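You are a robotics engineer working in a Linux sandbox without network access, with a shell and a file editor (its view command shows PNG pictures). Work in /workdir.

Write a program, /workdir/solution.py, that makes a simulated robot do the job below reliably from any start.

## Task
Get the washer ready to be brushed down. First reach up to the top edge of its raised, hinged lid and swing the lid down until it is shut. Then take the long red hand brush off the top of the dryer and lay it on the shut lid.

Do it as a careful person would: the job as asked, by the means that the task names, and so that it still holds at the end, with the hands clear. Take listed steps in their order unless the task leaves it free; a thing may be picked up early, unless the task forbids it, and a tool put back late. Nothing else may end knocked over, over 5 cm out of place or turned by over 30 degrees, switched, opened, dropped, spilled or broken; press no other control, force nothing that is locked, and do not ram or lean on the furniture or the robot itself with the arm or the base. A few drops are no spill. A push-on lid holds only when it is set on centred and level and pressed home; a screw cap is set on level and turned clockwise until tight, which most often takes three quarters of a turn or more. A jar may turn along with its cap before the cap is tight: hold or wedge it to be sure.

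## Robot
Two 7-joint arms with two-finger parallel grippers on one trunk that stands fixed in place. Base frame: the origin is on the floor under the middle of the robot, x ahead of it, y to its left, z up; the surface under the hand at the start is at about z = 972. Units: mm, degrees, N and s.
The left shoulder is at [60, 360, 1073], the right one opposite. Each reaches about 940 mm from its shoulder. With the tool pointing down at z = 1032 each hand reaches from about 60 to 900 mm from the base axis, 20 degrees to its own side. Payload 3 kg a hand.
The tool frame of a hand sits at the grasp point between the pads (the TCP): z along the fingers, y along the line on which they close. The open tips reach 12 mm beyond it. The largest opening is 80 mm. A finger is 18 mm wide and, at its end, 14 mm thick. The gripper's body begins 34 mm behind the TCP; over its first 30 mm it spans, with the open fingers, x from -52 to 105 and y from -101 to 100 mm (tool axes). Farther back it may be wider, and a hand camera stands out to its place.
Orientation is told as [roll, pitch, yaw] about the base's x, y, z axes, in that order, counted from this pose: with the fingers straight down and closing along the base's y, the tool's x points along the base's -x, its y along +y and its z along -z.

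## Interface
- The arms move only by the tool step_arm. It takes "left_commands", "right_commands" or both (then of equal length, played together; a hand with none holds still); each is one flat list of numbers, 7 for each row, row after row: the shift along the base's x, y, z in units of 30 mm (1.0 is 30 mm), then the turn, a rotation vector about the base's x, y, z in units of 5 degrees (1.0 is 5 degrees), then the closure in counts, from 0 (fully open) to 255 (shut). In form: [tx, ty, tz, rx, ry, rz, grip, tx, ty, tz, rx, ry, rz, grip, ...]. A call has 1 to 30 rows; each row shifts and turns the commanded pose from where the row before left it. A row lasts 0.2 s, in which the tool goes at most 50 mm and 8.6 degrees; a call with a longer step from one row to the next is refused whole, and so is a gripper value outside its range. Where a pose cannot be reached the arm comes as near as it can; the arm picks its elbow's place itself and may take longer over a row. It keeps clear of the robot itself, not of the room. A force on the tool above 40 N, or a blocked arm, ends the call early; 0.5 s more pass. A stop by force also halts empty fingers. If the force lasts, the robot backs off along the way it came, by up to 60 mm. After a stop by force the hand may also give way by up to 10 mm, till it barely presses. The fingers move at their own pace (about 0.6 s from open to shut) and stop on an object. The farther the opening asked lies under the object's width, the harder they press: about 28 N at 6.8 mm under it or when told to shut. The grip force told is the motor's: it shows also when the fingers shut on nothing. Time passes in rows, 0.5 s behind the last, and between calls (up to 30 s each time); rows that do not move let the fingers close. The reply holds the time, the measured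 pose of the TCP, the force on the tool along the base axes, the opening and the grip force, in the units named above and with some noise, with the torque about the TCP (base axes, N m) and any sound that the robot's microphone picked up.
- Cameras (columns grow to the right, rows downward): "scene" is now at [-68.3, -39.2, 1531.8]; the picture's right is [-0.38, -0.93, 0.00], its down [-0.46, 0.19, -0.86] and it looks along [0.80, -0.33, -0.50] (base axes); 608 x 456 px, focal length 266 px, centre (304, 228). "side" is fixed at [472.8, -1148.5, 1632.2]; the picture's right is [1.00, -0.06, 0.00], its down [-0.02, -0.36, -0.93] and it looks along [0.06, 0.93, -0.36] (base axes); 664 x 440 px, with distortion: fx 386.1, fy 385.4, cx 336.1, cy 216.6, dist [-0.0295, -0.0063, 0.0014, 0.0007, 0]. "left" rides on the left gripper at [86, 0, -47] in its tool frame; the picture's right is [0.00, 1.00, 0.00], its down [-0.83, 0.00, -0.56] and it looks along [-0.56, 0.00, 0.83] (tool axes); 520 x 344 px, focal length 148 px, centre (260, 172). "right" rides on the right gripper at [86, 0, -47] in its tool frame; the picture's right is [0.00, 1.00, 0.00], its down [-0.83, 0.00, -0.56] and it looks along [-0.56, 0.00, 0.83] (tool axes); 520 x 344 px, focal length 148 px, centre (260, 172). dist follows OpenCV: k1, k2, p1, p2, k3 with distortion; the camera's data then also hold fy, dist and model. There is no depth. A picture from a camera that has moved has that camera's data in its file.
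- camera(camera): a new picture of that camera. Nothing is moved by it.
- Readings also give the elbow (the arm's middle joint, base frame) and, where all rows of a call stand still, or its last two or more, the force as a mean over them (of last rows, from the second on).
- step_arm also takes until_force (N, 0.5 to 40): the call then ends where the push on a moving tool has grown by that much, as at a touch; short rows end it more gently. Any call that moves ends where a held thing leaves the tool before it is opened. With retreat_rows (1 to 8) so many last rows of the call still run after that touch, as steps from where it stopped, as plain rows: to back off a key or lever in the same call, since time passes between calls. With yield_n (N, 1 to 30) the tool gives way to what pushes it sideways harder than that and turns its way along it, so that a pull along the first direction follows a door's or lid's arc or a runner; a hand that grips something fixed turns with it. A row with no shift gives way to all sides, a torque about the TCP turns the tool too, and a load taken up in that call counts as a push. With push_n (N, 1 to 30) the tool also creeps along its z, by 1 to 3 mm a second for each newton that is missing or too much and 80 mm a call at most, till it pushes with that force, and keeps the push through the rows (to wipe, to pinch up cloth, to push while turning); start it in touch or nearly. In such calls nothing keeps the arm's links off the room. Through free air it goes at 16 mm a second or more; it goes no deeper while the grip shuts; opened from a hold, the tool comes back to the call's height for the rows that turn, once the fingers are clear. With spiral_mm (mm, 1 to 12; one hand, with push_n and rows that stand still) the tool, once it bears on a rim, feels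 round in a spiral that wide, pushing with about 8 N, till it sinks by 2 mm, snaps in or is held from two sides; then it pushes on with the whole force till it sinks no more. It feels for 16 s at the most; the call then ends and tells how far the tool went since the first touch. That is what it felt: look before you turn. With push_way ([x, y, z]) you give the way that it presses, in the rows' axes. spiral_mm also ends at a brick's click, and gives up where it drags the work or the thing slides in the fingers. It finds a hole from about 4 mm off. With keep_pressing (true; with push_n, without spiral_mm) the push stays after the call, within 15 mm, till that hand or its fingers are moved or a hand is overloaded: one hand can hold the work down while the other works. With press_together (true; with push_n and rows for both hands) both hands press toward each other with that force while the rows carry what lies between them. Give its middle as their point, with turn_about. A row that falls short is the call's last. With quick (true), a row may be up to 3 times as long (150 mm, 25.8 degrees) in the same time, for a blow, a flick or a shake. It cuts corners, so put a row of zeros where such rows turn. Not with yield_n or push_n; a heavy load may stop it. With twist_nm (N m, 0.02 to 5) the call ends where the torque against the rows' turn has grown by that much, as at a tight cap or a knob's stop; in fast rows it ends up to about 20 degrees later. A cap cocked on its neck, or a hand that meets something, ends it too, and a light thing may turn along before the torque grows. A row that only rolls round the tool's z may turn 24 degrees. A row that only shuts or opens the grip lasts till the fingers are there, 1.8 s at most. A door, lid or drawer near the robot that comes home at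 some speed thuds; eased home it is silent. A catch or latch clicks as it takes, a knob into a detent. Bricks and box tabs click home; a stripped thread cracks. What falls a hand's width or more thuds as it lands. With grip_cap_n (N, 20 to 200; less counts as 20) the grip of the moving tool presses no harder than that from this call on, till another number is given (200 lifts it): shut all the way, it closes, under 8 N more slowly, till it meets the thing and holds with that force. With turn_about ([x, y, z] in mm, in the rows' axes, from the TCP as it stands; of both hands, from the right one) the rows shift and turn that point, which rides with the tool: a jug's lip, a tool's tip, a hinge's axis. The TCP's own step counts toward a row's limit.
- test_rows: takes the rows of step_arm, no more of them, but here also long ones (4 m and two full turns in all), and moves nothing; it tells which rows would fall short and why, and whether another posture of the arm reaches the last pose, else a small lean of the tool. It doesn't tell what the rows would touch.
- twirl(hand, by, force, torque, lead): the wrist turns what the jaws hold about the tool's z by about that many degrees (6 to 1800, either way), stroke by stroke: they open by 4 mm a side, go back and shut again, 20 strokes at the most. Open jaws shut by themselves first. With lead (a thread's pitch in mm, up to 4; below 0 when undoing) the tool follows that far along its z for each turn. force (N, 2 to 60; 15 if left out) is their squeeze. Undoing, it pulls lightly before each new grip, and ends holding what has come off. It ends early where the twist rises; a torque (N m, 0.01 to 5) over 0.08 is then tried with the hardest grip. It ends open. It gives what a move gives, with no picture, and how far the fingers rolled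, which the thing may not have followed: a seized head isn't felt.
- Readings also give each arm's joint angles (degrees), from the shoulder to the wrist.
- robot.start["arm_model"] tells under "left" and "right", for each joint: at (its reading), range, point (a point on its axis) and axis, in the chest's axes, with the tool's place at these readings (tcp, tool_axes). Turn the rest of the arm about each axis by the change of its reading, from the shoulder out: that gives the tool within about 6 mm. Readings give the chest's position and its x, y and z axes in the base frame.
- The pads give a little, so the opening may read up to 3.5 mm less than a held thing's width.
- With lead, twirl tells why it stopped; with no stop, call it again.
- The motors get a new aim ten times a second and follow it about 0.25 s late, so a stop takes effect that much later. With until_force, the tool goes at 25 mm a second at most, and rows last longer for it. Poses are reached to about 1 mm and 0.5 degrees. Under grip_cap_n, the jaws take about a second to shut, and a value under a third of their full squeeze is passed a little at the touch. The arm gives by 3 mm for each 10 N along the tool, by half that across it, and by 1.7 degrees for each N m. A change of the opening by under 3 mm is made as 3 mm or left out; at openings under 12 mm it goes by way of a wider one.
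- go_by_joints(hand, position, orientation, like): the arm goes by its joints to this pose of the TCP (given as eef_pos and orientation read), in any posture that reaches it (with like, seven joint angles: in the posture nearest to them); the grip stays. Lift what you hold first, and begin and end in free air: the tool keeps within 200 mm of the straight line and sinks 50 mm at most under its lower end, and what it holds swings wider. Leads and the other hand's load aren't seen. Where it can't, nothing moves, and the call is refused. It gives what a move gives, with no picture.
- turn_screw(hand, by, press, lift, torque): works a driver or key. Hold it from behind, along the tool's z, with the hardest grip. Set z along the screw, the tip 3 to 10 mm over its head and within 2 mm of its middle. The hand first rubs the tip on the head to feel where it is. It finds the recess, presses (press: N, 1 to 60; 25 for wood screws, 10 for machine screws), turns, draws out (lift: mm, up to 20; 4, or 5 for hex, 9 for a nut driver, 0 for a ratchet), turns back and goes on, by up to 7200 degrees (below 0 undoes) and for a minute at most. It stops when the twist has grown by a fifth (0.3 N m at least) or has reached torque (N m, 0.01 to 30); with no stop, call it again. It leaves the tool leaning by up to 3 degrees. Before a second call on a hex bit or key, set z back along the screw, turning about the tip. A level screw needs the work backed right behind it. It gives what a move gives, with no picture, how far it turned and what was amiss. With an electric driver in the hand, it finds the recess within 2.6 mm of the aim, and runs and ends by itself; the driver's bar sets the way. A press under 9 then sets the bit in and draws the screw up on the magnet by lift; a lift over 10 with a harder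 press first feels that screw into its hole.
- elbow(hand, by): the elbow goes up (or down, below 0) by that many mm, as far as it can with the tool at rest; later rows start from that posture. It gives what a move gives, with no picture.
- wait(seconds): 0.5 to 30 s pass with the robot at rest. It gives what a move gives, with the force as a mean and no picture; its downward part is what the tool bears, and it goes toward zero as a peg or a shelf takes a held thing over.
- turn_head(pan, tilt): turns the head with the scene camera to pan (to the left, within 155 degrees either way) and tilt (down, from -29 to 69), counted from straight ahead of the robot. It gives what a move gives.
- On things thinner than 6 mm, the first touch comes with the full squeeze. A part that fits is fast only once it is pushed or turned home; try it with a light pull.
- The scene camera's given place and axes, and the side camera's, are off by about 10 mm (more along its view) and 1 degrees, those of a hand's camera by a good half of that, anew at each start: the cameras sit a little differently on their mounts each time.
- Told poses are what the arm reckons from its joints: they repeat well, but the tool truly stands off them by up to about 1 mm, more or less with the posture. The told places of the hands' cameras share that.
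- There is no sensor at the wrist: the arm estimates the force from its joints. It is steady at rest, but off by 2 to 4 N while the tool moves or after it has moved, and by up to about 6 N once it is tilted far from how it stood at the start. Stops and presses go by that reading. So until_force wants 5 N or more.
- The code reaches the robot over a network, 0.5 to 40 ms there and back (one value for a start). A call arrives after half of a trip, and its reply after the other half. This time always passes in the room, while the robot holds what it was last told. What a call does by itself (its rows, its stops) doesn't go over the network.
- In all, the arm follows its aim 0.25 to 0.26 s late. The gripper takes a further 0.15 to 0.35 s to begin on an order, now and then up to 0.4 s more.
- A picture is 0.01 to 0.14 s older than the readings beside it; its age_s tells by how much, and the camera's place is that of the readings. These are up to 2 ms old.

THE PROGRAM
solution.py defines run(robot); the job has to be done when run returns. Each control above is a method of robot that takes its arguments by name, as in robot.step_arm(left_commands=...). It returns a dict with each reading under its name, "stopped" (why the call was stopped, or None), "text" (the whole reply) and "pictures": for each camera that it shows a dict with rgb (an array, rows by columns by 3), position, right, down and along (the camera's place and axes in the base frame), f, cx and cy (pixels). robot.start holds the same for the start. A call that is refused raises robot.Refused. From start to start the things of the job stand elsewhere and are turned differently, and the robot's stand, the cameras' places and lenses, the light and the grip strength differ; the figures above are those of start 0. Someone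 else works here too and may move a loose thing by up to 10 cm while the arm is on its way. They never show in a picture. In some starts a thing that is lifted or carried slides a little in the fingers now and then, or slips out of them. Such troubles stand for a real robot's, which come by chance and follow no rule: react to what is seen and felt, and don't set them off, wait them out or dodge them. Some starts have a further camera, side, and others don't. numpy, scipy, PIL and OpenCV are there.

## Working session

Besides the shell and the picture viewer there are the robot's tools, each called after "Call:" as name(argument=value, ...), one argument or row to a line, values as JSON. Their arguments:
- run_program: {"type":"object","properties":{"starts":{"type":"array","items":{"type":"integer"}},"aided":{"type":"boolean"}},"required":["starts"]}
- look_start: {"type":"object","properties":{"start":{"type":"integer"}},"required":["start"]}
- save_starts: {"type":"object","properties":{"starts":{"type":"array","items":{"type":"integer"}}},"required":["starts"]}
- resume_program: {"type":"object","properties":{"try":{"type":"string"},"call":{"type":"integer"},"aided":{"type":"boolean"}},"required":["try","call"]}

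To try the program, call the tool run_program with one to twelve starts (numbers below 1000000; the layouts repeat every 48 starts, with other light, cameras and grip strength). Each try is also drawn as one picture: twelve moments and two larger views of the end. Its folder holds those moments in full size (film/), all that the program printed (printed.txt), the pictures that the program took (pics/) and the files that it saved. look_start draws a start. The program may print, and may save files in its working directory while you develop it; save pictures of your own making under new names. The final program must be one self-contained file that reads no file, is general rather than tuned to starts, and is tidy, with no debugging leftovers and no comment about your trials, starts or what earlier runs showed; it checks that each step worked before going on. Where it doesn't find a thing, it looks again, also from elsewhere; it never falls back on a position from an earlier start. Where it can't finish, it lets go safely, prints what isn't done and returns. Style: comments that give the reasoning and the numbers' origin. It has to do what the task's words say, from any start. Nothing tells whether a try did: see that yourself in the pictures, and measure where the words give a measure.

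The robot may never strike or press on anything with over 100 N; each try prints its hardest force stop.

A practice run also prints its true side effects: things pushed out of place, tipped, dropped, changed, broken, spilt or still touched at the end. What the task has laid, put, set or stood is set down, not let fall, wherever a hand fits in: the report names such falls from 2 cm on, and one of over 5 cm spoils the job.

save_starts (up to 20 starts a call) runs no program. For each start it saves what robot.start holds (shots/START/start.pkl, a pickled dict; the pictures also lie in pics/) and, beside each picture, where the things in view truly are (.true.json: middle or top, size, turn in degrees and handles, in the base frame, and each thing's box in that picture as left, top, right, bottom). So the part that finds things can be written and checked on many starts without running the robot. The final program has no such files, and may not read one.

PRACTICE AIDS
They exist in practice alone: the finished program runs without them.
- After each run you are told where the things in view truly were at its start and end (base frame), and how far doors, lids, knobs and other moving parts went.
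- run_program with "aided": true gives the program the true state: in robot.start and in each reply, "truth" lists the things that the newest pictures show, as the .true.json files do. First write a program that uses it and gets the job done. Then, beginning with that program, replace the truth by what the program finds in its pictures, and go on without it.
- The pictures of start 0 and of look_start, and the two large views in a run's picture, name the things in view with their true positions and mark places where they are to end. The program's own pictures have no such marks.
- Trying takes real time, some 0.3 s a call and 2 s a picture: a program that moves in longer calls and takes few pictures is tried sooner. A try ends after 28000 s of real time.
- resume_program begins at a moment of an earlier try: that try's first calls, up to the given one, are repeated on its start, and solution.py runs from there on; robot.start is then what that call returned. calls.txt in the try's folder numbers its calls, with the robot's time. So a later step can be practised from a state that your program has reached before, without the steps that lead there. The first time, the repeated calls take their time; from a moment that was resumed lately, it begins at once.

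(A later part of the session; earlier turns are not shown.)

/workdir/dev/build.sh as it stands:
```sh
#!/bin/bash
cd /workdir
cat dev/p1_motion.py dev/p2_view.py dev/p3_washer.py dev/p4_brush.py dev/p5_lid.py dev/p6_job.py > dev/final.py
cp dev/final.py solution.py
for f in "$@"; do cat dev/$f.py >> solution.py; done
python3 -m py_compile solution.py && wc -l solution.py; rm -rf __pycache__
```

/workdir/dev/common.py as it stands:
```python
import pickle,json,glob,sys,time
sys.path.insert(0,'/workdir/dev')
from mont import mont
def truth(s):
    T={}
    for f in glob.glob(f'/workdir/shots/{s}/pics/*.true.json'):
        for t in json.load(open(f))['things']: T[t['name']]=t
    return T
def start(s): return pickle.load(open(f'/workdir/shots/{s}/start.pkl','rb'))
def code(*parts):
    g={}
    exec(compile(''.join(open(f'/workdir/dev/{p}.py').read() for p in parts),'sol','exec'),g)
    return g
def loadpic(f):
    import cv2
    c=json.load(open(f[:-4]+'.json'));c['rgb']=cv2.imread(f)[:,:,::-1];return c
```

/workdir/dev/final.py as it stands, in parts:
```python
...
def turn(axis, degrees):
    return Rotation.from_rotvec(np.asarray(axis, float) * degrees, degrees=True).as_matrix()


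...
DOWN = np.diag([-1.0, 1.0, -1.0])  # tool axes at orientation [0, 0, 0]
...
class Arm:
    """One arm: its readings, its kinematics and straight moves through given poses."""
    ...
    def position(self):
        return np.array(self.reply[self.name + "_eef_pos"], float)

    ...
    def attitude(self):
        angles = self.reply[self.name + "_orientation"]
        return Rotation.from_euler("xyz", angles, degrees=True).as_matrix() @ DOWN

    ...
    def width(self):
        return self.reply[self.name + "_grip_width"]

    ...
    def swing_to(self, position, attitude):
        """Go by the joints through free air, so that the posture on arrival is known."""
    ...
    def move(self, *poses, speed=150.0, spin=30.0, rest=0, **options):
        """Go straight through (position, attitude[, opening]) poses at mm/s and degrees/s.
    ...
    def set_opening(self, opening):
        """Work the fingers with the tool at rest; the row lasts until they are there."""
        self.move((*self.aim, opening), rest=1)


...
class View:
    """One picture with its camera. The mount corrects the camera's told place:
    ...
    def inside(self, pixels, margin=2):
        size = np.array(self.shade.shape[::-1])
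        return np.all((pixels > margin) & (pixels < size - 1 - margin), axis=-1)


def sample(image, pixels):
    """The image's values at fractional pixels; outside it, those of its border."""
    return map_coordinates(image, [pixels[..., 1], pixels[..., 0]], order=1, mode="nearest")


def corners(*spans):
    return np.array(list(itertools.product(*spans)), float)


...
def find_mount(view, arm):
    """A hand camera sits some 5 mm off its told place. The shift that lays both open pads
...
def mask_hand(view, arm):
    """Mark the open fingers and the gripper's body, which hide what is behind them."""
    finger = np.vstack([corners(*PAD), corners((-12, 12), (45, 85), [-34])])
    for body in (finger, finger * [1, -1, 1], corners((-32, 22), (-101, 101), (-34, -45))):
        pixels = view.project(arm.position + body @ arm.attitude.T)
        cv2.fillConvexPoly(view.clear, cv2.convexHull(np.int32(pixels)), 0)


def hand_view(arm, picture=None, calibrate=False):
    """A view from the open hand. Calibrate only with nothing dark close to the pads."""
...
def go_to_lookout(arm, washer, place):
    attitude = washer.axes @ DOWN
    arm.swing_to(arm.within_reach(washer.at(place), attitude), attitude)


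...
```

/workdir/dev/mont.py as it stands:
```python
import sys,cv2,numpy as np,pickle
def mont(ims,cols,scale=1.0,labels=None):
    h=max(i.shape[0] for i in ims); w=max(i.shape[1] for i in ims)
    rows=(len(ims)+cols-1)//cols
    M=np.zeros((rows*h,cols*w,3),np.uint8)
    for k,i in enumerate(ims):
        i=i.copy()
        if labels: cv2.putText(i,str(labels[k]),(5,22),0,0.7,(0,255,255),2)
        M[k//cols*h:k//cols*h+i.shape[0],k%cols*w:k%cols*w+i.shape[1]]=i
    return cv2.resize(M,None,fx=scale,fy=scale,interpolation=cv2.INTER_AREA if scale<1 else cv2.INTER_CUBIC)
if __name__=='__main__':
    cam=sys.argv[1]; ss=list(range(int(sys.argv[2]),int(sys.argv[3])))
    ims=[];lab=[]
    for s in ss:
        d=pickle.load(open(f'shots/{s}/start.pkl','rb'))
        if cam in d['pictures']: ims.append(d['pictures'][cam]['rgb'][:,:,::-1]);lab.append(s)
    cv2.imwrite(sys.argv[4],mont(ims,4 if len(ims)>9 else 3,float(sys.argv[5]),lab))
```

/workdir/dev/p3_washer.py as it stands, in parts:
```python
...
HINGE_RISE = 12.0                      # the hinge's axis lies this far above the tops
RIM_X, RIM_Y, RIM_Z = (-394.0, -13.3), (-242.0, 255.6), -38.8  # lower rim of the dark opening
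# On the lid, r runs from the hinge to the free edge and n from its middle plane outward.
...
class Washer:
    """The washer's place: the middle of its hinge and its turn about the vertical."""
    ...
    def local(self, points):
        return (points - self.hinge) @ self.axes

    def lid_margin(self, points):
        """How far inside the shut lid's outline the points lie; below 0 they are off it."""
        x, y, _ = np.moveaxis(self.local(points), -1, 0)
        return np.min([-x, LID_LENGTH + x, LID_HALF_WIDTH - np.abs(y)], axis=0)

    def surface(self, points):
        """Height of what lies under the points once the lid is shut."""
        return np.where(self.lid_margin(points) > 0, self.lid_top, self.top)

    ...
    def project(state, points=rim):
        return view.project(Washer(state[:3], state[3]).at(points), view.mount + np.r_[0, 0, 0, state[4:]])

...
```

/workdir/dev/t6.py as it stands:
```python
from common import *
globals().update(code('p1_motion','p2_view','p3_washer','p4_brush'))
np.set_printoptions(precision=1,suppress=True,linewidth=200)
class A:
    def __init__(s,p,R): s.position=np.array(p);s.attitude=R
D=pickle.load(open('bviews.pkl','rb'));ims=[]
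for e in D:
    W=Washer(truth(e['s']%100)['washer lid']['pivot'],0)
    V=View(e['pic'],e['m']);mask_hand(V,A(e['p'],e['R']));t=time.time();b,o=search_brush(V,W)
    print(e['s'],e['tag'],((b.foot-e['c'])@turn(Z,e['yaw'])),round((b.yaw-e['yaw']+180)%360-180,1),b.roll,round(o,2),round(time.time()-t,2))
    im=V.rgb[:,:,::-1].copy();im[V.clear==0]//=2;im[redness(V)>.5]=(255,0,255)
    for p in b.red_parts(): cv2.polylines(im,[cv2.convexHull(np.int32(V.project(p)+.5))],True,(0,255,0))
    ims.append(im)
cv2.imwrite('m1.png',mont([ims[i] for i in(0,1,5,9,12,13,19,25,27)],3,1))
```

```bash
cd /workdir; cp dev/p4_brush.py dev/p4_old.py; cat > dev/p4_brush.py <<'E'


# ------------------------------------------------------------------------------ the brush

def loft(*sections):
    """Corners of a convex body from (x, half width, bottom, top) cross sections."""
    angles = np.radians(np.arange(22.5, 360, 45))
    ring = np.stack([0 * angles, np.cos(angles), np.sin(angles)], -1) / np.cos(angles[0])
    return np.vstack([[x, 0, (low + high) / 2] + ring * [0, half, (high - low) / 2]
                      for x, half, low, high in sections])


# The brush in its own axes, measured from pictures at close range: it stands on its bristles,
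# and x runs from the middle of its length toward the head.
HEAD = loft((-17, 15, 43, 60), (-12, 17, 43, 60), (100, 17, 43, 60), (139, 12.5, 43, 60))
HANDLE = loft((-141, 7, 61, 69), (-106, 10.5, 54, 73), (8, 11, 48, 66))
BRISTLES = np.vstack([corners((-6, 132), (-12, 12), [43]), corners((-12, 142), (-18, 18), [0])])
BRUSH_HALF_LENGTH = 142.0
# Head and bristles make a block of this span in x, with its middle at this point.
BLOCK_X, BLOCK_MIDDLE = (-12.0, 135.0), np.array([0, 0, 31.0])
# For each roll that the brush can rest in: its tilt, the height of the block's middle and the
# block's width. On its back it rests on the tip of the head and the end of the handle.
RESTS = {0: (0, 31, 36), 90: (0, 18, 62), -90: (0, 18, 62), 180: (3.3, 37, 36)}


class Brush:
    """The brush at rest on one of the tops; the yaw is the way that its head points."""

    def __init__(self, washer, x, y, yaw, roll):
        self.yaw, self.roll, self.axes = yaw, roll, turn(Z, yaw)
        tilt, self.rise, self.width = RESTS[roll]
        self.own_axes = self.axes @ turn(Y, tilt) @ turn(X, roll)
        self.foot = np.array([x, y, 0.0])
        self.foot[2] = washer.surface(self.at(np.linspace(*BLOCK_X, 5)[:, None] * X)).mean()

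    def at(self, local):
        """Base-frame points from level axes on the surface under the brush."""
        return self.foot + np.asarray(local, float) @ self.axes.T

    def on_brush(self, own):
        """Base-frame points from the brush's own axes."""
        return self.foot + self.rise * Z + (own - BLOCK_MIDDLE) @ self.own_axes.T

    def outline(self):
        return self.at(corners((-BRUSH_HALF_LENGTH, BRUSH_HALF_LENGTH), (-self.width / 2, self.width / 2), [0]))


def brush_colours(view):
    """How red and how bristly each pixel looks, from 0 to 1. Wood and the orange rack are told
    from red by their green. The straw colour of single bristles is spread over their gaps."""
    red, green, blue = np.moveaxis(view.rgb.astype(np.float32), -1, 0)
    plastic = np.clip(((red - green) / (red + 10) - 0.2) / 0.35, 0, 1) * (green - blue < 0.2 * red)
    red, green, blue = np.moveaxis(cv2.GaussianBlur(view.rgb.astype(np.float32), (0, 0), 1), -1, 0)
    straw = np.clip(((green - blue) / (green + 10) - 0.12) / 0.12, 0, 1) * (red - green < 0.4 * red)
    straw = cv2.morphologyEx(straw, cv2.MORPH_CLOSE, np.ones((9, 9), np.uint8))
    return np.stack([plastic, straw], -1) * view.clear[..., None]


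def overlap(view, colours, brush):
    """Shared over joint area of the brush's colours in the picture and the brush as drawn.
    Red may show between the bristles, and straw colour beside them may be soap or wood."""
    parts = [(view.project(brush.on_brush(part)), colour)
             for part, colour in ((BRISTLES, (0, 1)), (HEAD, (1, 0)), (HANDLE, (1, 0)))]
    if (view.origin - brush.on_brush(43 * Z)) @ brush.own_axes[:, 2] < 0:
        parts.reverse()  # the camera is on the bristles' side, so they are drawn last
    pixels = np.vstack([part for part, _ in parts])
    left, top = np.maximum(pixels.min(axis=0) - 20, 0).astype(int)
    right, bottom = np.maximum(pixels.max(axis=0) + 20, 0).astype(int)
    seen, clear = colours[top:bottom, left:right], view.clear[top:bottom, left:right]
    if seen.size == 0:
        return 0.0
    drawn = np.zeros((3 * seen.shape[0], 3 * seen.shape[1], 2), np.float32)  # three times as fine
    for part, colour in parts:
        ahead = part[part[:, 0] > -9999]
        if len(ahead) > 2:
            cv2.fillConvexPoly(drawn, cv2.convexHull(np.int32(3 * (ahead - [left, top]) + 1.5)), colour)
    drawn = cv2.resize(drawn, clear.shape[::-1], interpolation=cv2.INTER_AREA) * clear[..., None]
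    red, straw = np.moveaxis(drawn, -1, 0)
    shared = np.minimum(drawn, seen).sum(axis=(0, 1))
    joint = np.array([np.maximum(red, seen[..., 0] * (1 - straw)).sum(), straw.sum()])
    weights = [1, 0.5]  # the ragged bristles tell less than the sharp red edges
    return shared @ weights / (joint @ weights + 10)


def fit_brush(view, colours, washer, guess, rounds=120):
    """Shift and turn the guess until it covers the colours best. Returns (brush, overlap)."""
    def moved(change):
        x, y, _ = guess.at([change[0], change[1], 0])
        return Brush(washer, x, y, guess.yaw + change[2], guess.roll)

    simplex = np.vstack([np.zeros(3), np.diag([12.0, 5.0, 3.0])])
    fit = minimize(lambda change: -overlap(view, colours, moved(change)), np.zeros(3), method="Nelder-Mead",
                   options={"initial_simplex": simplex, "maxfev": rounds, "xatol": 0.2, "fatol": 0.002})
    return moved(fit.x), -fit.fun


def search_brush(view, washer):
    """Look for the brush on both tops, in each way that it can rest. Returns (brush, overlap)."""
    colours, cell = brush_colours(view), 4.0
    xs, ys = np.arange(*TOPS_X, cell), np.arange(*TOPS_Y, cell)
    grid = washer.at(corners(xs, ys, [0]))
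    fits = []
    for roll in RESTS:
        middle = Brush(washer, 0, 0, 0, roll).on_brush(HANDLE).mean(axis=0) - washer.top * Z
        grid[:, 2] = washer.surface(grid) + middle[2]
        pixels = view.project(grid)
        flat = (view.inside(pixels, 0) & (sample(colours[..., 0], pixels) > 0.5)).reshape(len(xs), len(ys))
        _, labels = cv2.connectedComponents(np.uint8(flat))
        areas = np.bincount(labels.ravel())[1:] * cell ** 2
        for label in np.argsort(-areas)[:2]:
            if areas[label] < 600:  # a quarter of the handle
                continue
            points = grid[labels.ravel() == label + 1, :2]
            centre = points.mean(axis=0)
            axis = np.linalg.svd(points - centre, full_matrices=False)[2][0]
            along = (points - centre) @ axis
            # Either end may be cut off or hidden, and either may be the head.
            for shift, sign in itertools.product(
                    (along.min() + BRUSH_HALF_LENGTH, along.max() - BRUSH_HALF_LENGTH), (1, -1)):
                yaw = np.degrees(np.arctan2(sign * axis[1], sign * axis[0]))
                x, y = centre + shift * axis - (turn(Z, yaw) @ (middle[1] * Y))[:2]
                fits.append(fit_brush(view, colours, washer, Brush(washer, x, y, yaw, roll), rounds=25))
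    fits = [fit_brush(view, colours, washer, guess) for guess, _ in sorted(fits, key=lambda fit: -fit[1])[:4]]
    return max((fit for fit in fits if washer.has_on_top(fit[0].at(35 * X))), key=lambda fit: fit[1], default=(None, 0.0))
E
python3 - <<'E'
p='/workdir/dev/p3_washer.py';s=open(p).read()
s=s.replace('''RIM_X, RIM_Y, RIM_Z =''','''TOPS_X, TOPS_Y = (-600.0, 90.0), (-1090.0, 350.0)  # both tops: the dryer stands to the right
RIM_X, RIM_Y, RIM_Z =''',1)
s=s.replace('''    def lid_margin(self, points):''','''    def has_on_top(self, point):
        x, y, _ = self.local(point)
        return TOPS_X[0] < x < TOPS_X[1] and TOPS_Y[0] < y < TOPS_Y[1]

    def lid_margin(self, points):''',1)
open(p,'w').write(s)
E
cat > dev/t10.py <<'E'
from common import *
import re
globals().update(code('p1_motion','p2_view','p3_washer','p4_brush'))
np.set_printoptions(precision=1,suppress=True,linewidth=200)
class A:
    def __init__(s,pic):
        C=np.array([pic['right'],pic['down'],pic['along']]).T
        c=np.array([[0,1,0],[-0.8262,0,-0.5633],[-0.5633,0,0.8262]]).T
        s.attitude=C@c.T;s.position=np.array(pic['position'])-s.attitude@[86,0,-47]
def hv(f,m=None):
    pic=loadpic(f'/workdir/runs/{f}.png');V=View(pic);a=A(pic)
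    V.mount=find_mount(V,a)[0] if m is None else np.r_[m,0,0,0];mask_hand(V,a);return V
def draw(V,b):
    im=V.rgb[:,:,::-1].copy();im[V.clear==0]//=2;c=brush_colours(V)
    im[c[...,1]>.5]=im[c[...,1]>.5]//2+np.uint8([0,127,127]);im[c[...,0]>.5]=(255,0,255)
    if b:
        for p in (HEAD,HANDLE,BRISTLES): cv2.polylines(im,[cv2.convexHull(np.int32(V.project(b.on_brush(p))+.5))],True,(0,255,0))
    return im
if __name__=='__main__':
    m0=hv('013_start0/pics/000_right').mount[:3]
    cases=[(f'013_start0/pics/{n:03d}_right',m0,(788,50,984),t) for n,t in((2,(607,-532,18)),(20,(515,-629,22)),(22,(515,-629,22)),(39,(515,-629,22)),(59,(515,-629,22)),(79,(552,-526,23)),(81,(552,-526,23)),(97,(557,-490,17)),(100,(557,-490,17)),(116,(559,-497,16)),(119,(559,-497,16)),(135,(554,-530,15)))]
    cases+=[(f'012_start8/pics/{n:03d}_right',(-.8,-4,-3.8),(789,53.7,983.4),(568,-362,-132)) for n in(47,50,52,53,56,58,59,62,109,110,112)]
    cases+=[(f'012_start5/pics/{n:03d}_right',(.4,-5.2,6.4),(786.6,-.4,984.8),(561.4,-54.4,40.6)) for n in(48,51,53)]
    cases+=[('012_start7/pics/050_right',(2.4,-1.6,-3.2),(887.2,354.3,985.5),(559,191,74.5))]+[(f'012_start7/pics/{n:03d}_left',(-.4,.4,-9),(887.2,354.3,985.5),(559,191,74.5)) for n in (54,56)]
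    ims=[]
    for f,m,h,t in cases:
        V=hv(f,m);W=Washer(h,0);t0=time.time();b,o=search_brush(V,W)
        if b is None: print(f,None)
        else: print(f,((b.foot-np.r_[t[:2],972])@turn(Z,t[2])),round((b.yaw-t[2]+180)%360-180,1),b.roll,round(o,2),round(time.time()-t0,2))
        ims.append(draw(V,b))
    cv2.imwrite('m1.png',mont([ims[i] for i in(1,2,5,8,12,13,14,23,26)],3,1))
E
cd dev; python3 t10.py
```

```text
013_start0/pics/002_right [-0.6  4.1  0. ] 1.4 0 0.91 0.45
013_start0/pics/020_right [-6.5  0.8  0. ] 1.1 180 0.92 0.99
013_start0/pics/022_right [-3.8  2.2  0. ] 0.8 180 0.89 0.64
013_start0/pics/039_right [-5.6  0.3  0. ] 1.2 180 0.92 1.04
013_start0/pics/059_right [-5.8  0.2  0. ] 1.2 180 0.89 0.84
013_start0/pics/079_right [-2.8  2.1  0. ] 1.0 180 0.91 0.85
013_start0/pics/081_right [-4.6  4.1  0. ] 0.9 180 0.85 0.59
013_start0/pics/097_right [-2.8  2.7  0. ] 1.0 180 0.87 0.78
013_start0/pics/100_right [-2.9  4.3  0. ] 0.9 180 0.9 0.52
013_start0/pics/116_right [-3.7 -0.8  0. ] 2.4 180 0.88 0.68
013_start0/pics/119_right [-5.3  0.1  0. ] 2.1 180 0.9 0.52
013_start0/pics/135_right [-2.8  1.7  0. ] 0.8 180 0.91 0.83
012_start8/pics/047_right [-14.1   1.6  -0.6] 1.2 180 0.48 0.84
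012_start8/pics/050_right [ 3.1 -1.  -0.6] -0.3 180 0.59 0.43
012_start8/pics/052_right [ 8.3  2.3 -0.6] 1.3 180 0.67 0.96
012_start8/pics/053_right [ 7.6  2.4 -0.6] 1.4 180 0.69 0.98
012_start8/pics/056_right [ 3.4 -1.3 -0.6] -0.1 180 0.61 0.44
012_start8/pics/058_right [ 7.   2.4 -0.6] 1.4 180 0.68 0.91
012_start8/pics/059_right [ 5.1  2.4 -0.6] 1.7 180 0.7 0.83
012_start8/pics/062_right [ 1.7 -1.3 -0.6] -0.4 180 0.6 0.44
012_start8/pics/109_right [ 5.   1.1 -0.6] 0.6 180 0.69 0.66
012_start8/pics/110_right [ 4.2  1.  -0.6] 0.5 180 0.69 0.68
012_start8/pics/112_right [ 0.4 -0.8 -0.6] -0.4 180 0.61 0.44
012_start5/pics/048_right [ 0.1  0.  20.8] 0.3 90 0.93 0.99
012_start5/pics/051_right [ 0.8  0.4 20.8] 0.4 90 0.92 0.96
012_start5/pics/053_right [ 3.8 -0.7 20.8] 0.3 90 0.92 1.46
012_start7/pics/050_right [ 1.7  3.6 21.5] 0.8 90 0.88 0.92
012_start7/pics/054_left [ 0.2  0.4 21.5] 0.2 90 0.92 0.92
012_start7/pics/056_left [ 3.4  1.4 21.5] 0.0 90 0.92 1.21
```

View /workdir/dev/m1.png

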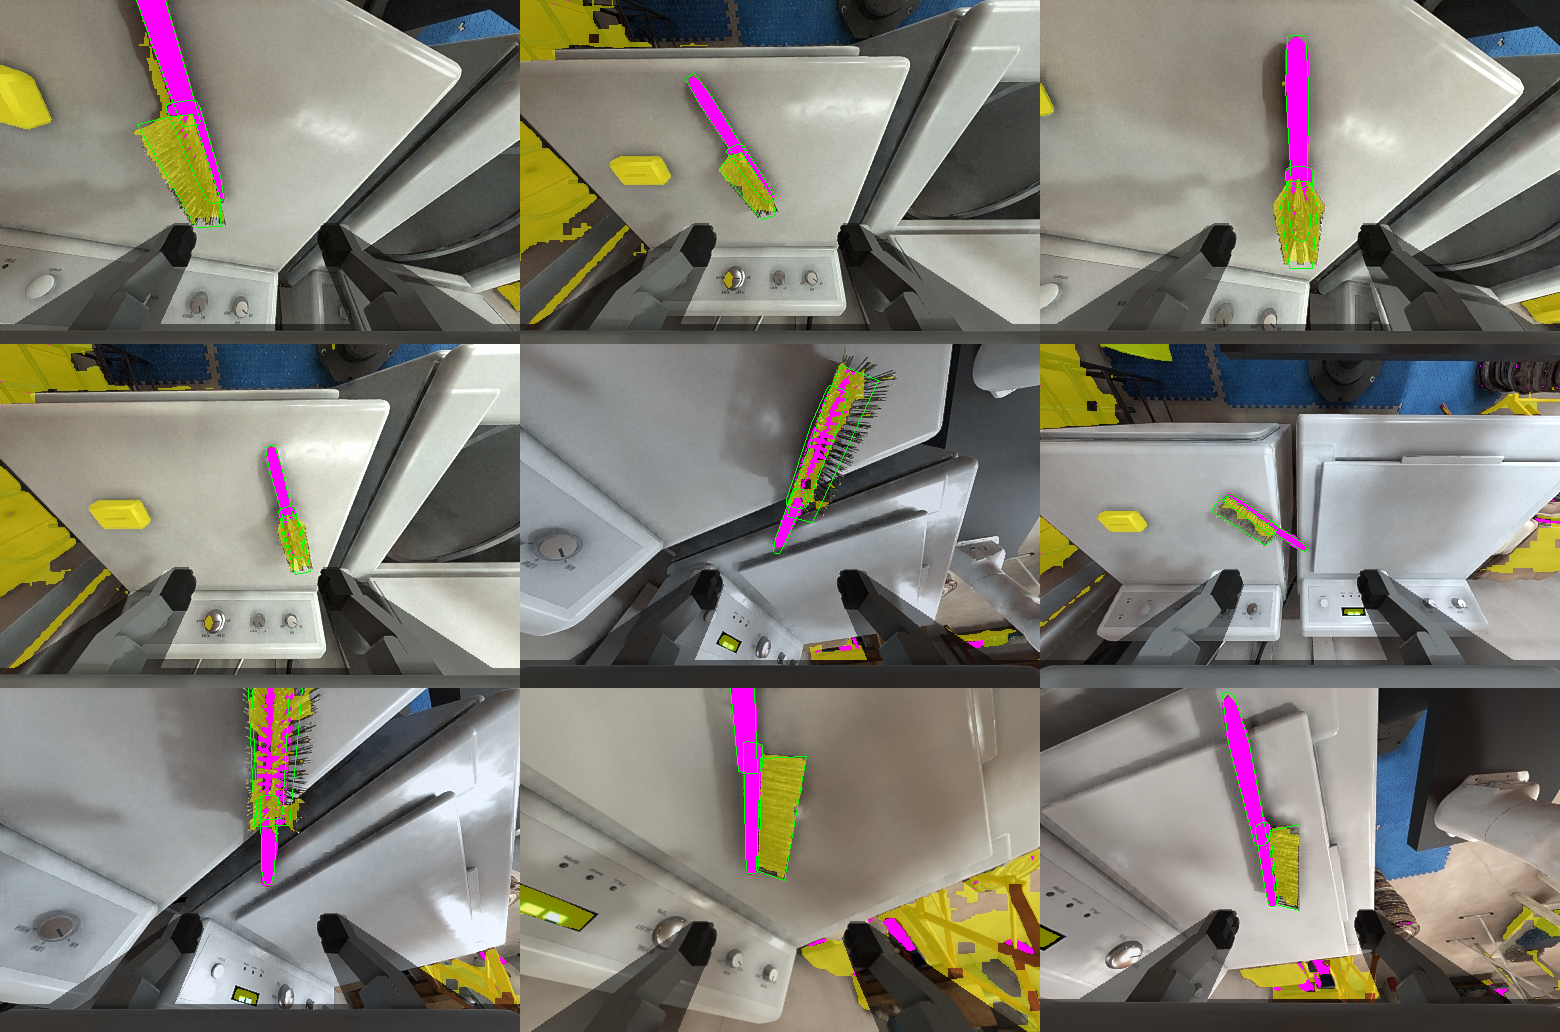

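```bash
cd /workdir; python3 - <<'E'
p='/workdir/dev/p4_brush.py';s=open(p).read()
a=s.index('def brush_colours');b=s.index('def overlap')
s=s[:a]+'''def brush_colours(view):
    """How red and how bristly each pixel looks, from 0 to 1. Wood and the orange rack are told
    from red by their green. Bristles are straw coloured, or show as thin dark lines."""
    bright = np.median(view.rgb[view.shade >= np.median(view.shade)], axis=0)  # the white machines
    rgb = np.float32(view.rgb * bright.mean() / (bright + 1))                  # without the colour cast
    red, green, blue = np.moveaxis(rgb, -1, 0)
    plastic = np.clip(((red - green) / (red + 10) - 0.2) / 0.35, 0, 1) * (green - blue < 0.2 * red)
    red, green, blue = np.moveaxis(cv2.GaussianBlur(rgb, (0, 0), 1), -1, 0)
    straw = np.clip(((green - blue) / (green + 10) - 0.1) / 0.12, 0, 1)
    lines = np.clip(cv2.morphologyEx(view.shade, cv2.MORPH_BLACKHAT, np.ones((7, 7), np.uint8)) / 0.2 - 1, 0, 1)
    bristly = np.maximum(straw, lines) * (red - green < 0.35 * red)
    bristly = cv2.morphologyEx(bristly, cv2.MORPH_CLOSE, np.ones((7, 7), np.uint8))  # fill their gaps
    return np.stack([plastic, bristly], -1) * view.clear[..., None]


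'''+s[b:]
open(p,'w').write(s)
E
cd dev; python3 t10.py; cp m1.png m2.png; sed -i 's/^    im=V.rgb.*$/    im=draw(V,b)/; /for p in b.red_parts/d; s/^np.set_printoptions/from t10 import draw\nnp.set_printoptions/' t6.py; python3 t6.py
```

```text
013_start0/pics/002_right [0.2 4.1 0. ] 1.3 0 0.91 0.43
013_start0/pics/020_right [-5.   0.6  0. ] 1.0 180 0.91 0.98
013_start0/pics/022_right [-3.8  2.4  0. ] 1.0 180 0.9 0.64
013_start0/pics/039_right [-5.4  0.3  0. ] 1.2 180 0.92 1.02
013_start0/pics/059_right [-5.7  0.3  0. ] 1.1 180 0.91 0.74
013_start0/pics/079_right [-2.   2.1  0. ] 1.0 180 0.9 0.86
013_start0/pics/081_right [-4.4  4.   0. ] 1.2 180 0.86 0.58
013_start0/pics/097_right [-2.5  2.2  0. ] 0.8 180 0.86 0.72
013_start0/pics/100_right [-1.8  3.9  0. ] 0.5 180 0.91 0.49
013_start0/pics/116_right [-3.7 -0.8  0. ] 2.4 180 0.86 0.7
013_start0/pics/119_right [-2.9  0.2  0. ] 2.2 180 0.91 0.51
013_start0/pics/135_right [-2.8  1.7  0. ] 0.8 180 0.9 0.9
012_start8/pics/047_right [-10.9   0.8  -0.6] 0.6 180 0.72 0.97
012_start8/pics/050_right [ 3.1 -1.2 -0.6] -0.4 180 0.67 0.45
012_start8/pics/052_right [ 6.2 -0.5 -0.6] -0.5 180 0.79 1.16
012_start8/pics/053_right [ 5.1 -0.4 -0.6] -0.2 180 0.79 1.08
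012_start8/pics/056_right [ 3.4 -1.2 -0.6] -0.3 180 0.69 0.43
012_start8/pics/058_right [ 4.6 -0.5 -0.6] -0.5 180 0.78 1.06
012_start8/pics/059_right [ 3.4 -0.6 -0.6] -0.6 180 0.81 1.12
012_start8/pics/062_right [ 0.5 -1.1 -0.6] -0.5 180 0.68 0.45
012_start8/pics/109_right [ 3.5 -1.8 -0.6] -1.3 180 0.77 0.77
012_start8/pics/110_right [ 3.1 -1.3 -0.6] -1.2 180 0.76 0.75
012_start8/pics/112_right [ 2.2 -1.2 -0.6] -0.5 180 0.7 0.44
012_start5/pics/048_right [ 0.4  0.1 20.8] 0.4 90 0.91 1.01
012_start5/pics/051_right [ 1.   0.4 20.8] 0.4 90 0.89 1.02
012_start5/pics/053_right [ 5.4 -0.5 20.8] 0.3 90 0.9 1.45
012_start7/pics/050_right [ 1.5  3.5 21.5] 0.8 90 0.88 0.94
012_start7/pics/054_left [ 1.2  0.6 21.5] 0.2 90 0.92 0.92
012_start7/pics/056_left [ 4.1  1.6 21.5] 0.2 90 0.91 1.19
0 b0 [-1.7  2.5  0. ] 1.3 0 0.93 0.56
0 b90 [ 0.4 -0.9  0. ] 0.8 0 0.91 0.77
0 b-80 [0.5 4.3 0. ] 1.2 0 0.94 0.54
0 balong [-5.7  0.9  0. ] 1.1 0 0.96 0.63
4 b0 [ 1.4 -0.4  0. ] 0.4 0 0.93 0.46
4 b90 [3.4 2.7 0. ] 0.4 0 0.88 0.59
4 b-80 [-0.1  0.1  0. ] 0.5 0 0.95 0.62
4 balong [2.2 1.9 0. ] 0.5 0 0.9 0.82
5 b0 [1.  3.2 0. ] -0.4 0 0.92 0.62
5 b90 [-0.4  0.9  0. ] -0.8 0 0.91 0.88
5 b-80 [2.2 0.6 0. ] -0.8 0 0.92 1.09
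5 balong [-3.5  2.1  0. ] -0.4 0 0.95 0.69
9 b0 [ 0.2 -0.1  0. ] -0.0 0 0.89 0.41
9 b90 [-1.5 -1.9  0. ] -0.2 0 0.81 0.49
9 b-80 [-0.4  0.8  0. ] 0.1 0 0.9 0.51
9 balong [-6.6  0.1  0. ] -0.2 0 0.92 0.62
14 b0 [ 0.8 -0.9  0. ] -1.3 0 0.88 0.65
14 b90 [-1.9 -2.3  0. ] -0.9 0 0.88 0.96
14 b-80 [1.2 0.4 0. ] -0.6 0 0.94 0.74
14 balong [-1.7  0.3  0. ] -0.7 0 0.95 0.7
104 s0 [ 1.7 -0.6  0. ] 0.4 0 0.92 0.53
104 s1 [-0.5 -0.4  0. ] 1.3 0 0.91 0.51
104 s2 [-0.4 -2.9  0. ] 1.2 0 0.91 0.45
104 s3 [-2.5 -0.7  0. ] 1.3 0 0.91 0.52
104 s4 [ 5.6 -8.   0. ] 3.0 0 0.87 0.5
104 hover [1.1 1.7 0. ] 0.1 0 0.94 0.81
104 low [-1.9  1.   0. ] 0.4 0 0.91 1.13
104 at [6.1 0.7 0. ] 0.2 0 0.8 2.47
```

View /workdir/dev/m2.png

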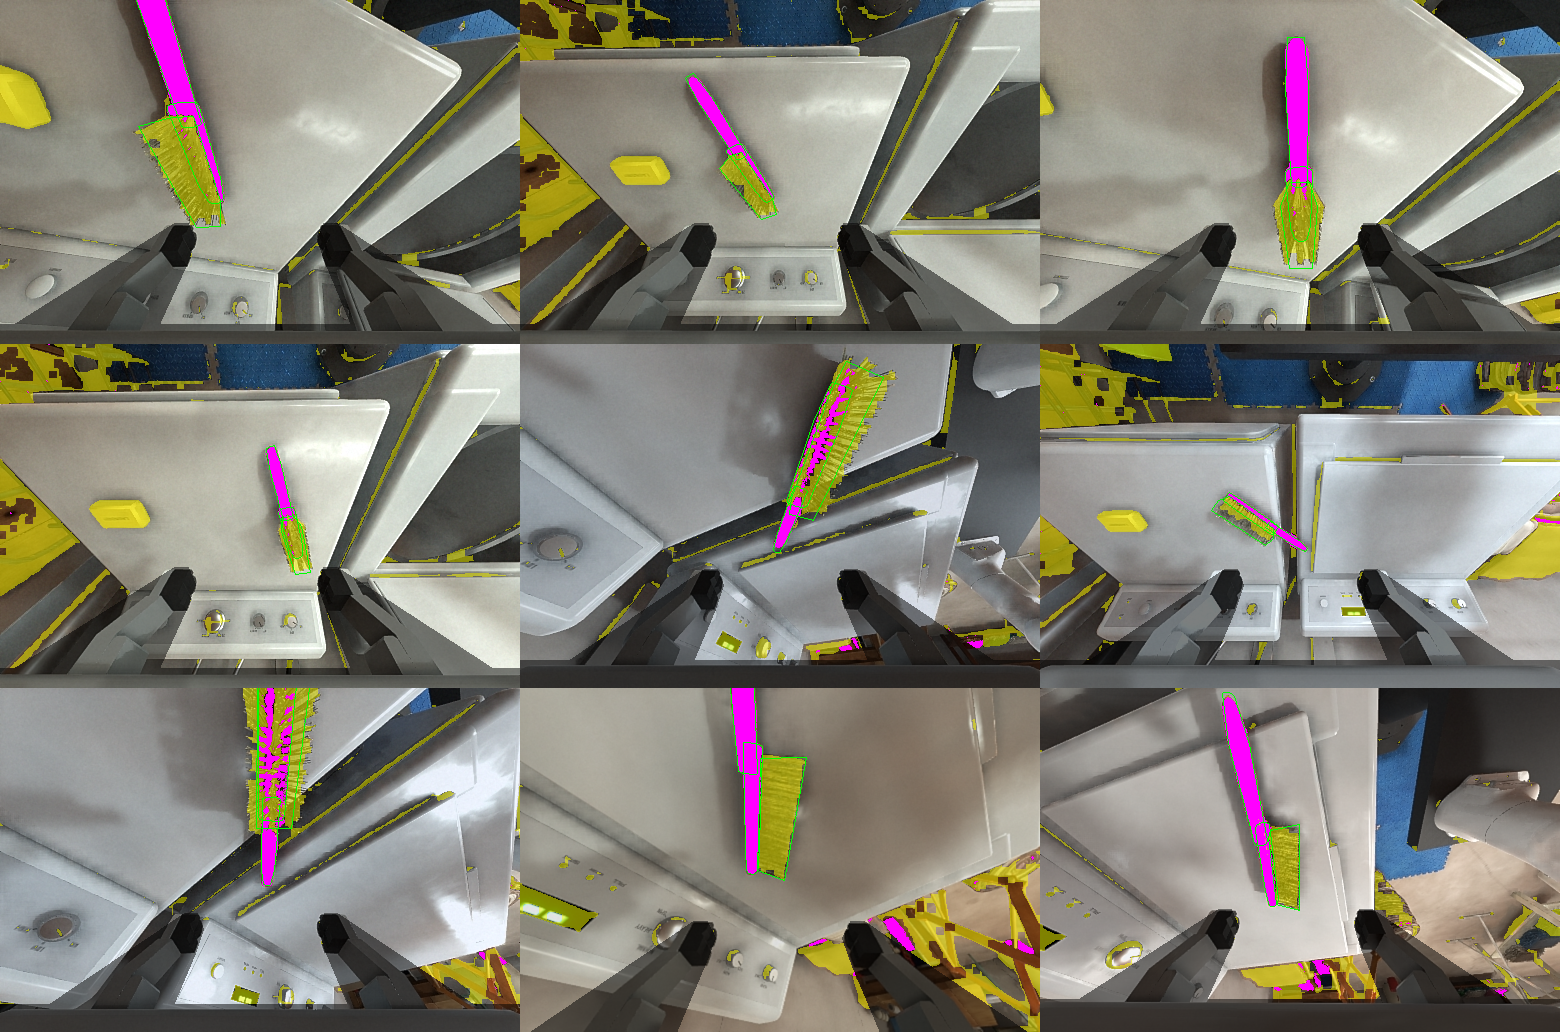

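```bash
cd /workdir; cat > dev/x.py <<'E'

def run(robot):
    T={t['name']:t for t in robot.start['truth']}
    W=Washer(T['washer lid']['pivot'],0)
    L,R=Arm(robot,'left'),Arm(robot,'right')
    hand_view(R,robot.start['pictures']['right'],True)
    def tr(tag):
        r=robot.camera(camera='right')
        b=[t for t in r.get('truth',[]) if t['name']=='hand brush']
        print(tag,R.position.round(),'w',R.width,R.reply['right_gripper_force'],[(t['centre'],t['yaw'],t['tilt']) for t in b],(R.reply['stopped'] or '')[22:50])
    def find():
        go_to_lookout(R,W,(-330,-600,220));b,s=search_brush(hand_view(R),W);print('found',b.foot.round(),round(b.yaw),b.roll,round(s,2));return b
    def trial(b,tag,own,z,op,roll=0,end=0):
        yaw=min((b.yaw,b.yaw+180,b.yaw-180),key=lambda a:abs(a-75))
        G=turn(Z,yaw)@DOWN;A=turn(G[:,0],roll)@G;p=b.on_brush(np.array(own,float));p[2]=b.foot[2]+z
        R.swing_to(p+120*Z,A);R.move((p+40*Z,A));R.move((p,A),until_force=10);R.set_opening(op);tr(tag+' shut')
        R.move((p+45*Z,A),speed=80)
        q=np.r_[W.at([-270,-590,0])[:2],p[2]+45];A=turn(G[:,0],end)@G
        R.move((q,A),(q+[0,110,0],A),(q-[0,100,0],A),(q,A),speed=120);tr('  moved')
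        R.move((q-80*Z,A),until_force=8)
        tr('  down');R.set_opening(80);R.shift(100*Z);tr('  open')
    n={0:0,90:0,180:0}
    for k in range(9):
        b=find();r=abs(b.roll);n[r]+=1
        if r==0:
            if n[0]==1: trial(b,'keep75',(35,0,51),51,29,roll=22,end=16.5)
            else: trial(b,'tip',(35,0,51),51,29,roll=-25,end=25)
        elif r==180:
            if n[180]==1: trial(b,'backblock',(35,0,10),55,29)
            else: trial(b,'backtip',(35,0,10),50,29,roll=-20,end=25)
        else:
            if n[90]%2: trial(b,'sidehandle',(-42,0,60),18,14)
            else: trial(b,'sideblock',(35,0,30),20,53)
E
dev/build.sh x
```

```text
954 solution.py
```

Call:
run_program(
  starts=[0],
  aided=true,
)

```text
start 0: the program ran to its end; ended at 189 s after 135 calls; force stops 0; side effects: none; picture: runs/014_start0/film.png
truly, at the start (base frame, mm): washer lid middle [796.0, 49.0, 1189.0], turned to 92.0 degrees (shut 0.0, open 104.0); hand brush middle [607.0, -532.0, 1011.0], turned 18.0 degrees; washer start button middle [862.0, -190.0, 1056.0], slid to -0.0 (shut 0.0, open 5.0); dryer heat dial middle [904.0, -456.0, 1058.0], turned to 0.0 degrees (shut 0.0, open 120.0)
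truly, at the end (base frame, mm): washer lid middle [796.0, 49.0, 1189.0], turned to 92.0 degrees (shut 0.0, open 104.0); hand brush middle [569.0, -536.0, 990.0], turned 31.0 degrees; laundry soap bar middle [550.0, -845.0, 987.0], turned -90.0 degrees; dryer wrinkle care dial middle [904.0, -556.0, 1058.0], turned to 0.0 degrees (shut 0.0, open 60.0); dryer heat dial middle [904.0, -456.0, 1058.0], turned to 0.0 degrees (shut 0.0, open 120.0); dryer timer dial middle [904.0, -696.0, 1058.0], turned to -0.0 degrees (shut 0.0, open 180.0)
truly, parts that move: washer lid turns from 0 (shut) to 104 (open) degrees: 92 at the start, 92 to 92 on the way, 92 at the end; washer start button slides from 0 (shut) to 5 (open) mm: -0 at the start, -0 to -0 on the way, -0 at the end; dryer heat dial turns from 0 (shut) to 120 (open) degrees: 0 at the start, 0 to 0 on the way, 0 at the end; dryer wrinkle care dial turns from 0 (shut) to 60 (open) degrees: 0 at the start, 0 to 0 on the way, 0 at the end; dryer timer dial turns from 0 (shut) to 180 (open) degrees: -0 at the start, -0 to -0 on the way, -0 at the end; dryer start button slides from 0 (shut) to 5 (open) mm: -0 at the start, -0 to -0 on the way, -0 at the end; dryer door turns from 0 (shut) to 115 (open) degrees: 0 at the start, 0 to 0 on the way, 0 at the end; dryer drum turns from 0 (shut) to 360 (open) degrees: 0 at the start, 0 to 0 on the way, 0 at the end
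5.0], 18.0, 90)] 
  down [ 518. -540.  990.] w 22.1 27.9 [([569.0, -546.0, 990.0], 18.0, 90)] t hand): the force on the to
  open [ 518. -540. 1090.] w 79.9 0.1 [([569.0, -546.0, 990.0], 18.0, 90)] 
found [ 567. -551.  972.] 18 -90 0.86
sideblock shut [ 601. -541.  992.] w 60.7 27.6 [([568.0, -544.0, 990.0], 18.0, 90)] 
  moved [ 518. -539. 1038.] w 60.7 27.5 [([485.0, -542.0, 1035.0], 18.0, 90)] 
  down [ 518. -540.  993.] w 60.7 27.8 [([485.0, -543.0, 990.0], 18.0, 90)] t hand): the force on the to
  open [ 517. -540. 1092.] w 79.9 0.0 [([486.0, -543.0, 990.0], 18.0, 90)] 
found [ 483. -549.  972.] 18 -90 0.89
sidehandle shut [ 434. -534.  990.] w 22.1 23.0 [([485.0, -537.0, 990.0], 22.0, 90)] 
  moved [ 517. -540. 1035.] w 22.1 22.9 [([567.0, -542.0, 1035.0], 22.0, 90)] 
  down [ 518. -540.  990.] w 22.1 22.6 [([568.0, -542.0, 990.0], 23.0, 90)] t hand): the force on the to
  open [ 517. -539. 1090.] w 79.9 0.0 [([568.0, -542.0, 990.0], 22.0, 90)] 
found [ 566. -547.  972.] 23 -90 0.87
sideblock shut [ 598. -534.  992.] w 60.7 27.6 [([567.0, -539.0, 990.0], 22.0, 90)] 
  moved [ 518. -540. 1037.] w 60.7 27.8 [([486.0, -545.0, 1035.0], 22.0, 90)] 
  down [ 518. -539.  992.] w 60.7 27.1 [([487.0, -544.0, 990.0], 22.0, 90)] t hand): the force on the to
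  open [ 518. -540. 1091.] w 79.9 0.1 [([487.0, -544.0, 990.0], 22.0, 90)] 
found [ 485. -550.  972.] 22 -90 0.89
sidehandle shut [ 436. -539.  990.] w 22.1 28.4 [([486.0, -539.0, 990.0], 26.0, 90)] 
  moved [ 518. -540. 1035.] w 22.1 28.1 [([568.0, -539.0, 1035.0], 26.0, 90)] 
  down [ 518. -540.  990.] w 22.1 28.0 [([568.0, -539.0, 990.0], 26.0, 90)] t hand): the force on the to
  open [ 518. -540. 1089.] w 79.9 0.1 [([568.0, -539.0, 990.0], 26.0, 90)] 
found [ 566. -544.  972.] 27 -90 0.86
sideblock shut [ 598. -529.  992.] w 60.7 27.6 [([567.0, -536.0, 990.0], 26.0, 90)] 
  moved [ 518. -540. 1037.] w 60.7 28.1 [([487.0, -547.0, 1035.0], 27.0, 90)] 
  down [ 518. -541.  992.] w 60.7 27.7 [([488.0, -548.0, 990.0], 27.0, 90)] t hand): the force on the to
  open [ 518. -540. 1092.] w 79.9 0.0 [([487.0, -547.0, 990.0], 27.0, 90)] 
found [ 485. -552.  972.] 27 -90 0.89
sidehandle shut [ 434. -546.  990.] w 22.1 22.7 [([485.0, -541.0, 990.0], 31.0, 90)] 
  moved [ 518. -540. 1034.] w 22.1 23.1 [([569.0, -535.0, 1034.0], 31.0, 90)] 
  down [ 518. -540.  990.] w 22.1 22.9 [([569.0, -536.0, 990.0], 31.0, 90)] t hand): the force on the to
  open [ 518. -540. 1090.] w 79.5 0.1 [([569.0, -536.0, 990.0], 31.0, 90)]
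```

```bash
cd /workdir; cat runs/014_start0/printed.txt | cut -c1-130
```

```text
found [ 606. -528.  972.] 19 0 0.9
keep75 shut [ 639. -516. 1023.] w 38.6 27.2 [([606.0, -528.0, 1011.0], 18.0, 4)] 
  moved [ 518. -540. 1068.] w 38.6 27.2 [([484.0, -551.0, 1056.0], 18.0, 1)] 
  down [ 519. -540. 1023.] w 38.6 27.1 [([485.0, -551.0, 1011.0], 18.0, 1)] t hand): the force on the to
  open [ 518. -540. 1123.] w 79.9 0.1 [([484.0, -550.0, 1011.0], 18.0, 0)] 
found [ 481. -549.  972.] 19 0 0.93
tip shut [ 514. -538. 1023.] w 38.9 27.9 [([484.0, -550.0, 1011.0], 18.0, 2)] 
  moved [ 517. -540. 1067.] w 38.6 27.7 [([491.0, -561.0, 1061.0], 19.0, 52)] 
  down [ 519. -540. 1008.] w 38.6 28.4 [([492.0, -560.0, 1001.0], 19.0, 53)] t hand): the force on the to
  open [ 518. -540. 1108.] w 79.9 0.1 [([484.0, -545.0, 990.0], 14.0, 90)] 
found [ 481. -551.  972.] 14 -90 0.89
sidehandle shut [ 434. -533.  990.] w 22.1 27.9 [([484.0, -539.0, 990.0], 18.0, 90)] 
  moved [ 518. -540. 1035.] w 22.1 27.4 [([568.0, -546.0, 1035.0], 18.0, 90)] 
  down [ 518. -540.  990.] w 22.1 27.9 [([569.0, -546.0, 990.0], 18.0, 90)] t hand): the force on the to
  open [ 518. -540. 1090.] w 79.9 0.1 [([569.0, -546.0, 990.0], 18.0, 90)] 
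found [ 567. -551.  972.] 18 -90 0.86
sideblock shut [ 601. -541.  992.] w 60.7 27.6 [([568.0, -544.0, 990.0], 18.0, 90)] 
  moved [ 518. -539. 1038.] w 60.7 27.5 [([485.0, -542.0, 1035.0], 18.0, 90)] 
  down [ 518. -540.  993.] w 60.7 27.8 [([485.0, -543.0, 990.0], 18.0, 90)] t hand): the force on the to
  open [ 517. -540. 1092.] w 79.9 0.0 [([486.0, -543.0, 990.0], 18.0, 90)] 
found [ 483. -549.  972.] 18 -90 0.89
sidehandle shut [ 434. -534.  990.] w 22.1 23.0 [([485.0, -537.0, 990.0], 22.0, 90)] 
  moved [ 517. -540. 1035.] w 22.1 22.9 [([567.0, -542.0, 1035.0], 22.0, 90)] 
  down [ 518. -540.  990.] w 22.1 22.6 [([568.0, -542.0, 990.0], 23.0, 90)] t hand): the force on the to
  open [ 517. -539. 1090.] w 79.9 0.0 [([568.0, -542.0, 990.0], 22.0, 90)] 
found [ 566. -547.  972.] 23 -90 0.87
sideblock shut [ 598. -534.  992.] w 60.7 27.6 [([567.0, -539.0, 990.0], 22.0, 90)] 
  moved [ 518. -540. 1037.] w 60.7 27.8 [([486.0, -545.0, 1035.0], 22.0, 90)] 
  down [ 518. -539.  992.] w 60.7 27.1 [([487.0, -544.0, 990.0], 22.0, 90)] t hand): the force on the to
  open [ 518. -540. 1091.] w 79.9 0.1 [([487.0, -544.0, 990.0], 22.0, 90)] 
found [ 485. -550.  972.] 22 -90 0.89
sidehandle shut [ 436. -539.  990.] w 22.1 28.4 [([486.0, -539.0, 990.0], 26.0, 90)] 
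  moved [ 518. -540. 1035.] w 22.1 28.1 [([568.0, -539.0, 1035.0], 26.0, 90)] 
  down [ 518. -540.  990.] w 22.1 28.0 [([568.0, -539.0, 990.0], 26.0, 90)] t hand): the force on the to
  open [ 518. -540. 1089.] w 79.9 0.1 [([568.0, -539.0, 990.0], 26.0, 90)] 
found [ 566. -544.  972.] 27 -90 0.86
sideblock shut [ 598. -529.  992.] w 60.7 27.6 [([567.0, -536.0, 990.0], 26.0, 90)] 
  moved [ 518. -540. 1037.] w 60.7 28.1 [([487.0, -547.0, 1035.0], 27.0, 90)] 
  down [ 518. -541.  992.] w 60.7 27.7 [([488.0, -548.0, 990.0], 27.0, 90)] t hand): the force on the to
  open [ 518. -540. 1092.] w 79.9 0.0 [([487.0, -547.0, 990.0], 27.0, 90)] 
found [ 485. -552.  972.] 27 -90 0.89
sidehandle shut [ 434. -546.  990.] w 22.1 22.7 [([485.0, -541.0, 990.0], 31.0, 90)] 
  moved [ 518. -540. 1034.] w 22.1 23.1 [([569.0, -535.0, 1034.0], 31.0, 90)] 
  down [ 518. -540.  990.] w 22.1 22.9 [([569.0, -536.0, 990.0], 31.0, 90)] t hand): the force on the to
  open [ 518. -540. 1090.] w 79.5 0.1 [([569.0, -536.0, 990.0], 31.0, 90)] 
```

```bash
cd /workdir; python3 - <<'E'
p='dev/x.py';s=open(p).read()
a=s.index("    n={0:0")
s=s[:a]+'''    n={0:0,90:0,180:0}
    for k in range(8):
        b=find();r=abs(b.roll);n[r]+=1
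        if r==0:
            if n[0]==1: trial(b,'keepall',(35,0,51),51,29,roll=14,end=14)
            elif n[0]==2: trial(b,'uphandle',(-42,0,60),58,14)
            else: trial(b,'topple',(35,0,51),51,0,roll=14,end=-n[0]+3)
        elif r==180:
            if n[180]==1: trial(b,'backblock',(35,0,10),55,29)
            elif n[180]==2: trial(b,'backblock low',(35,0,10),48,29)
            else: trial(b,'backblock lean',(35,0,10),55,29,roll=18,end=15)
        else:
            trial(b,'side lean',(-42,0,60),27,14,roll=14*(-1)**n[90],end=11*(-1)**n[90])
'''
open(p,'w').write(s)
E
dev/build.sh x
```

```text
955 solution.py
```

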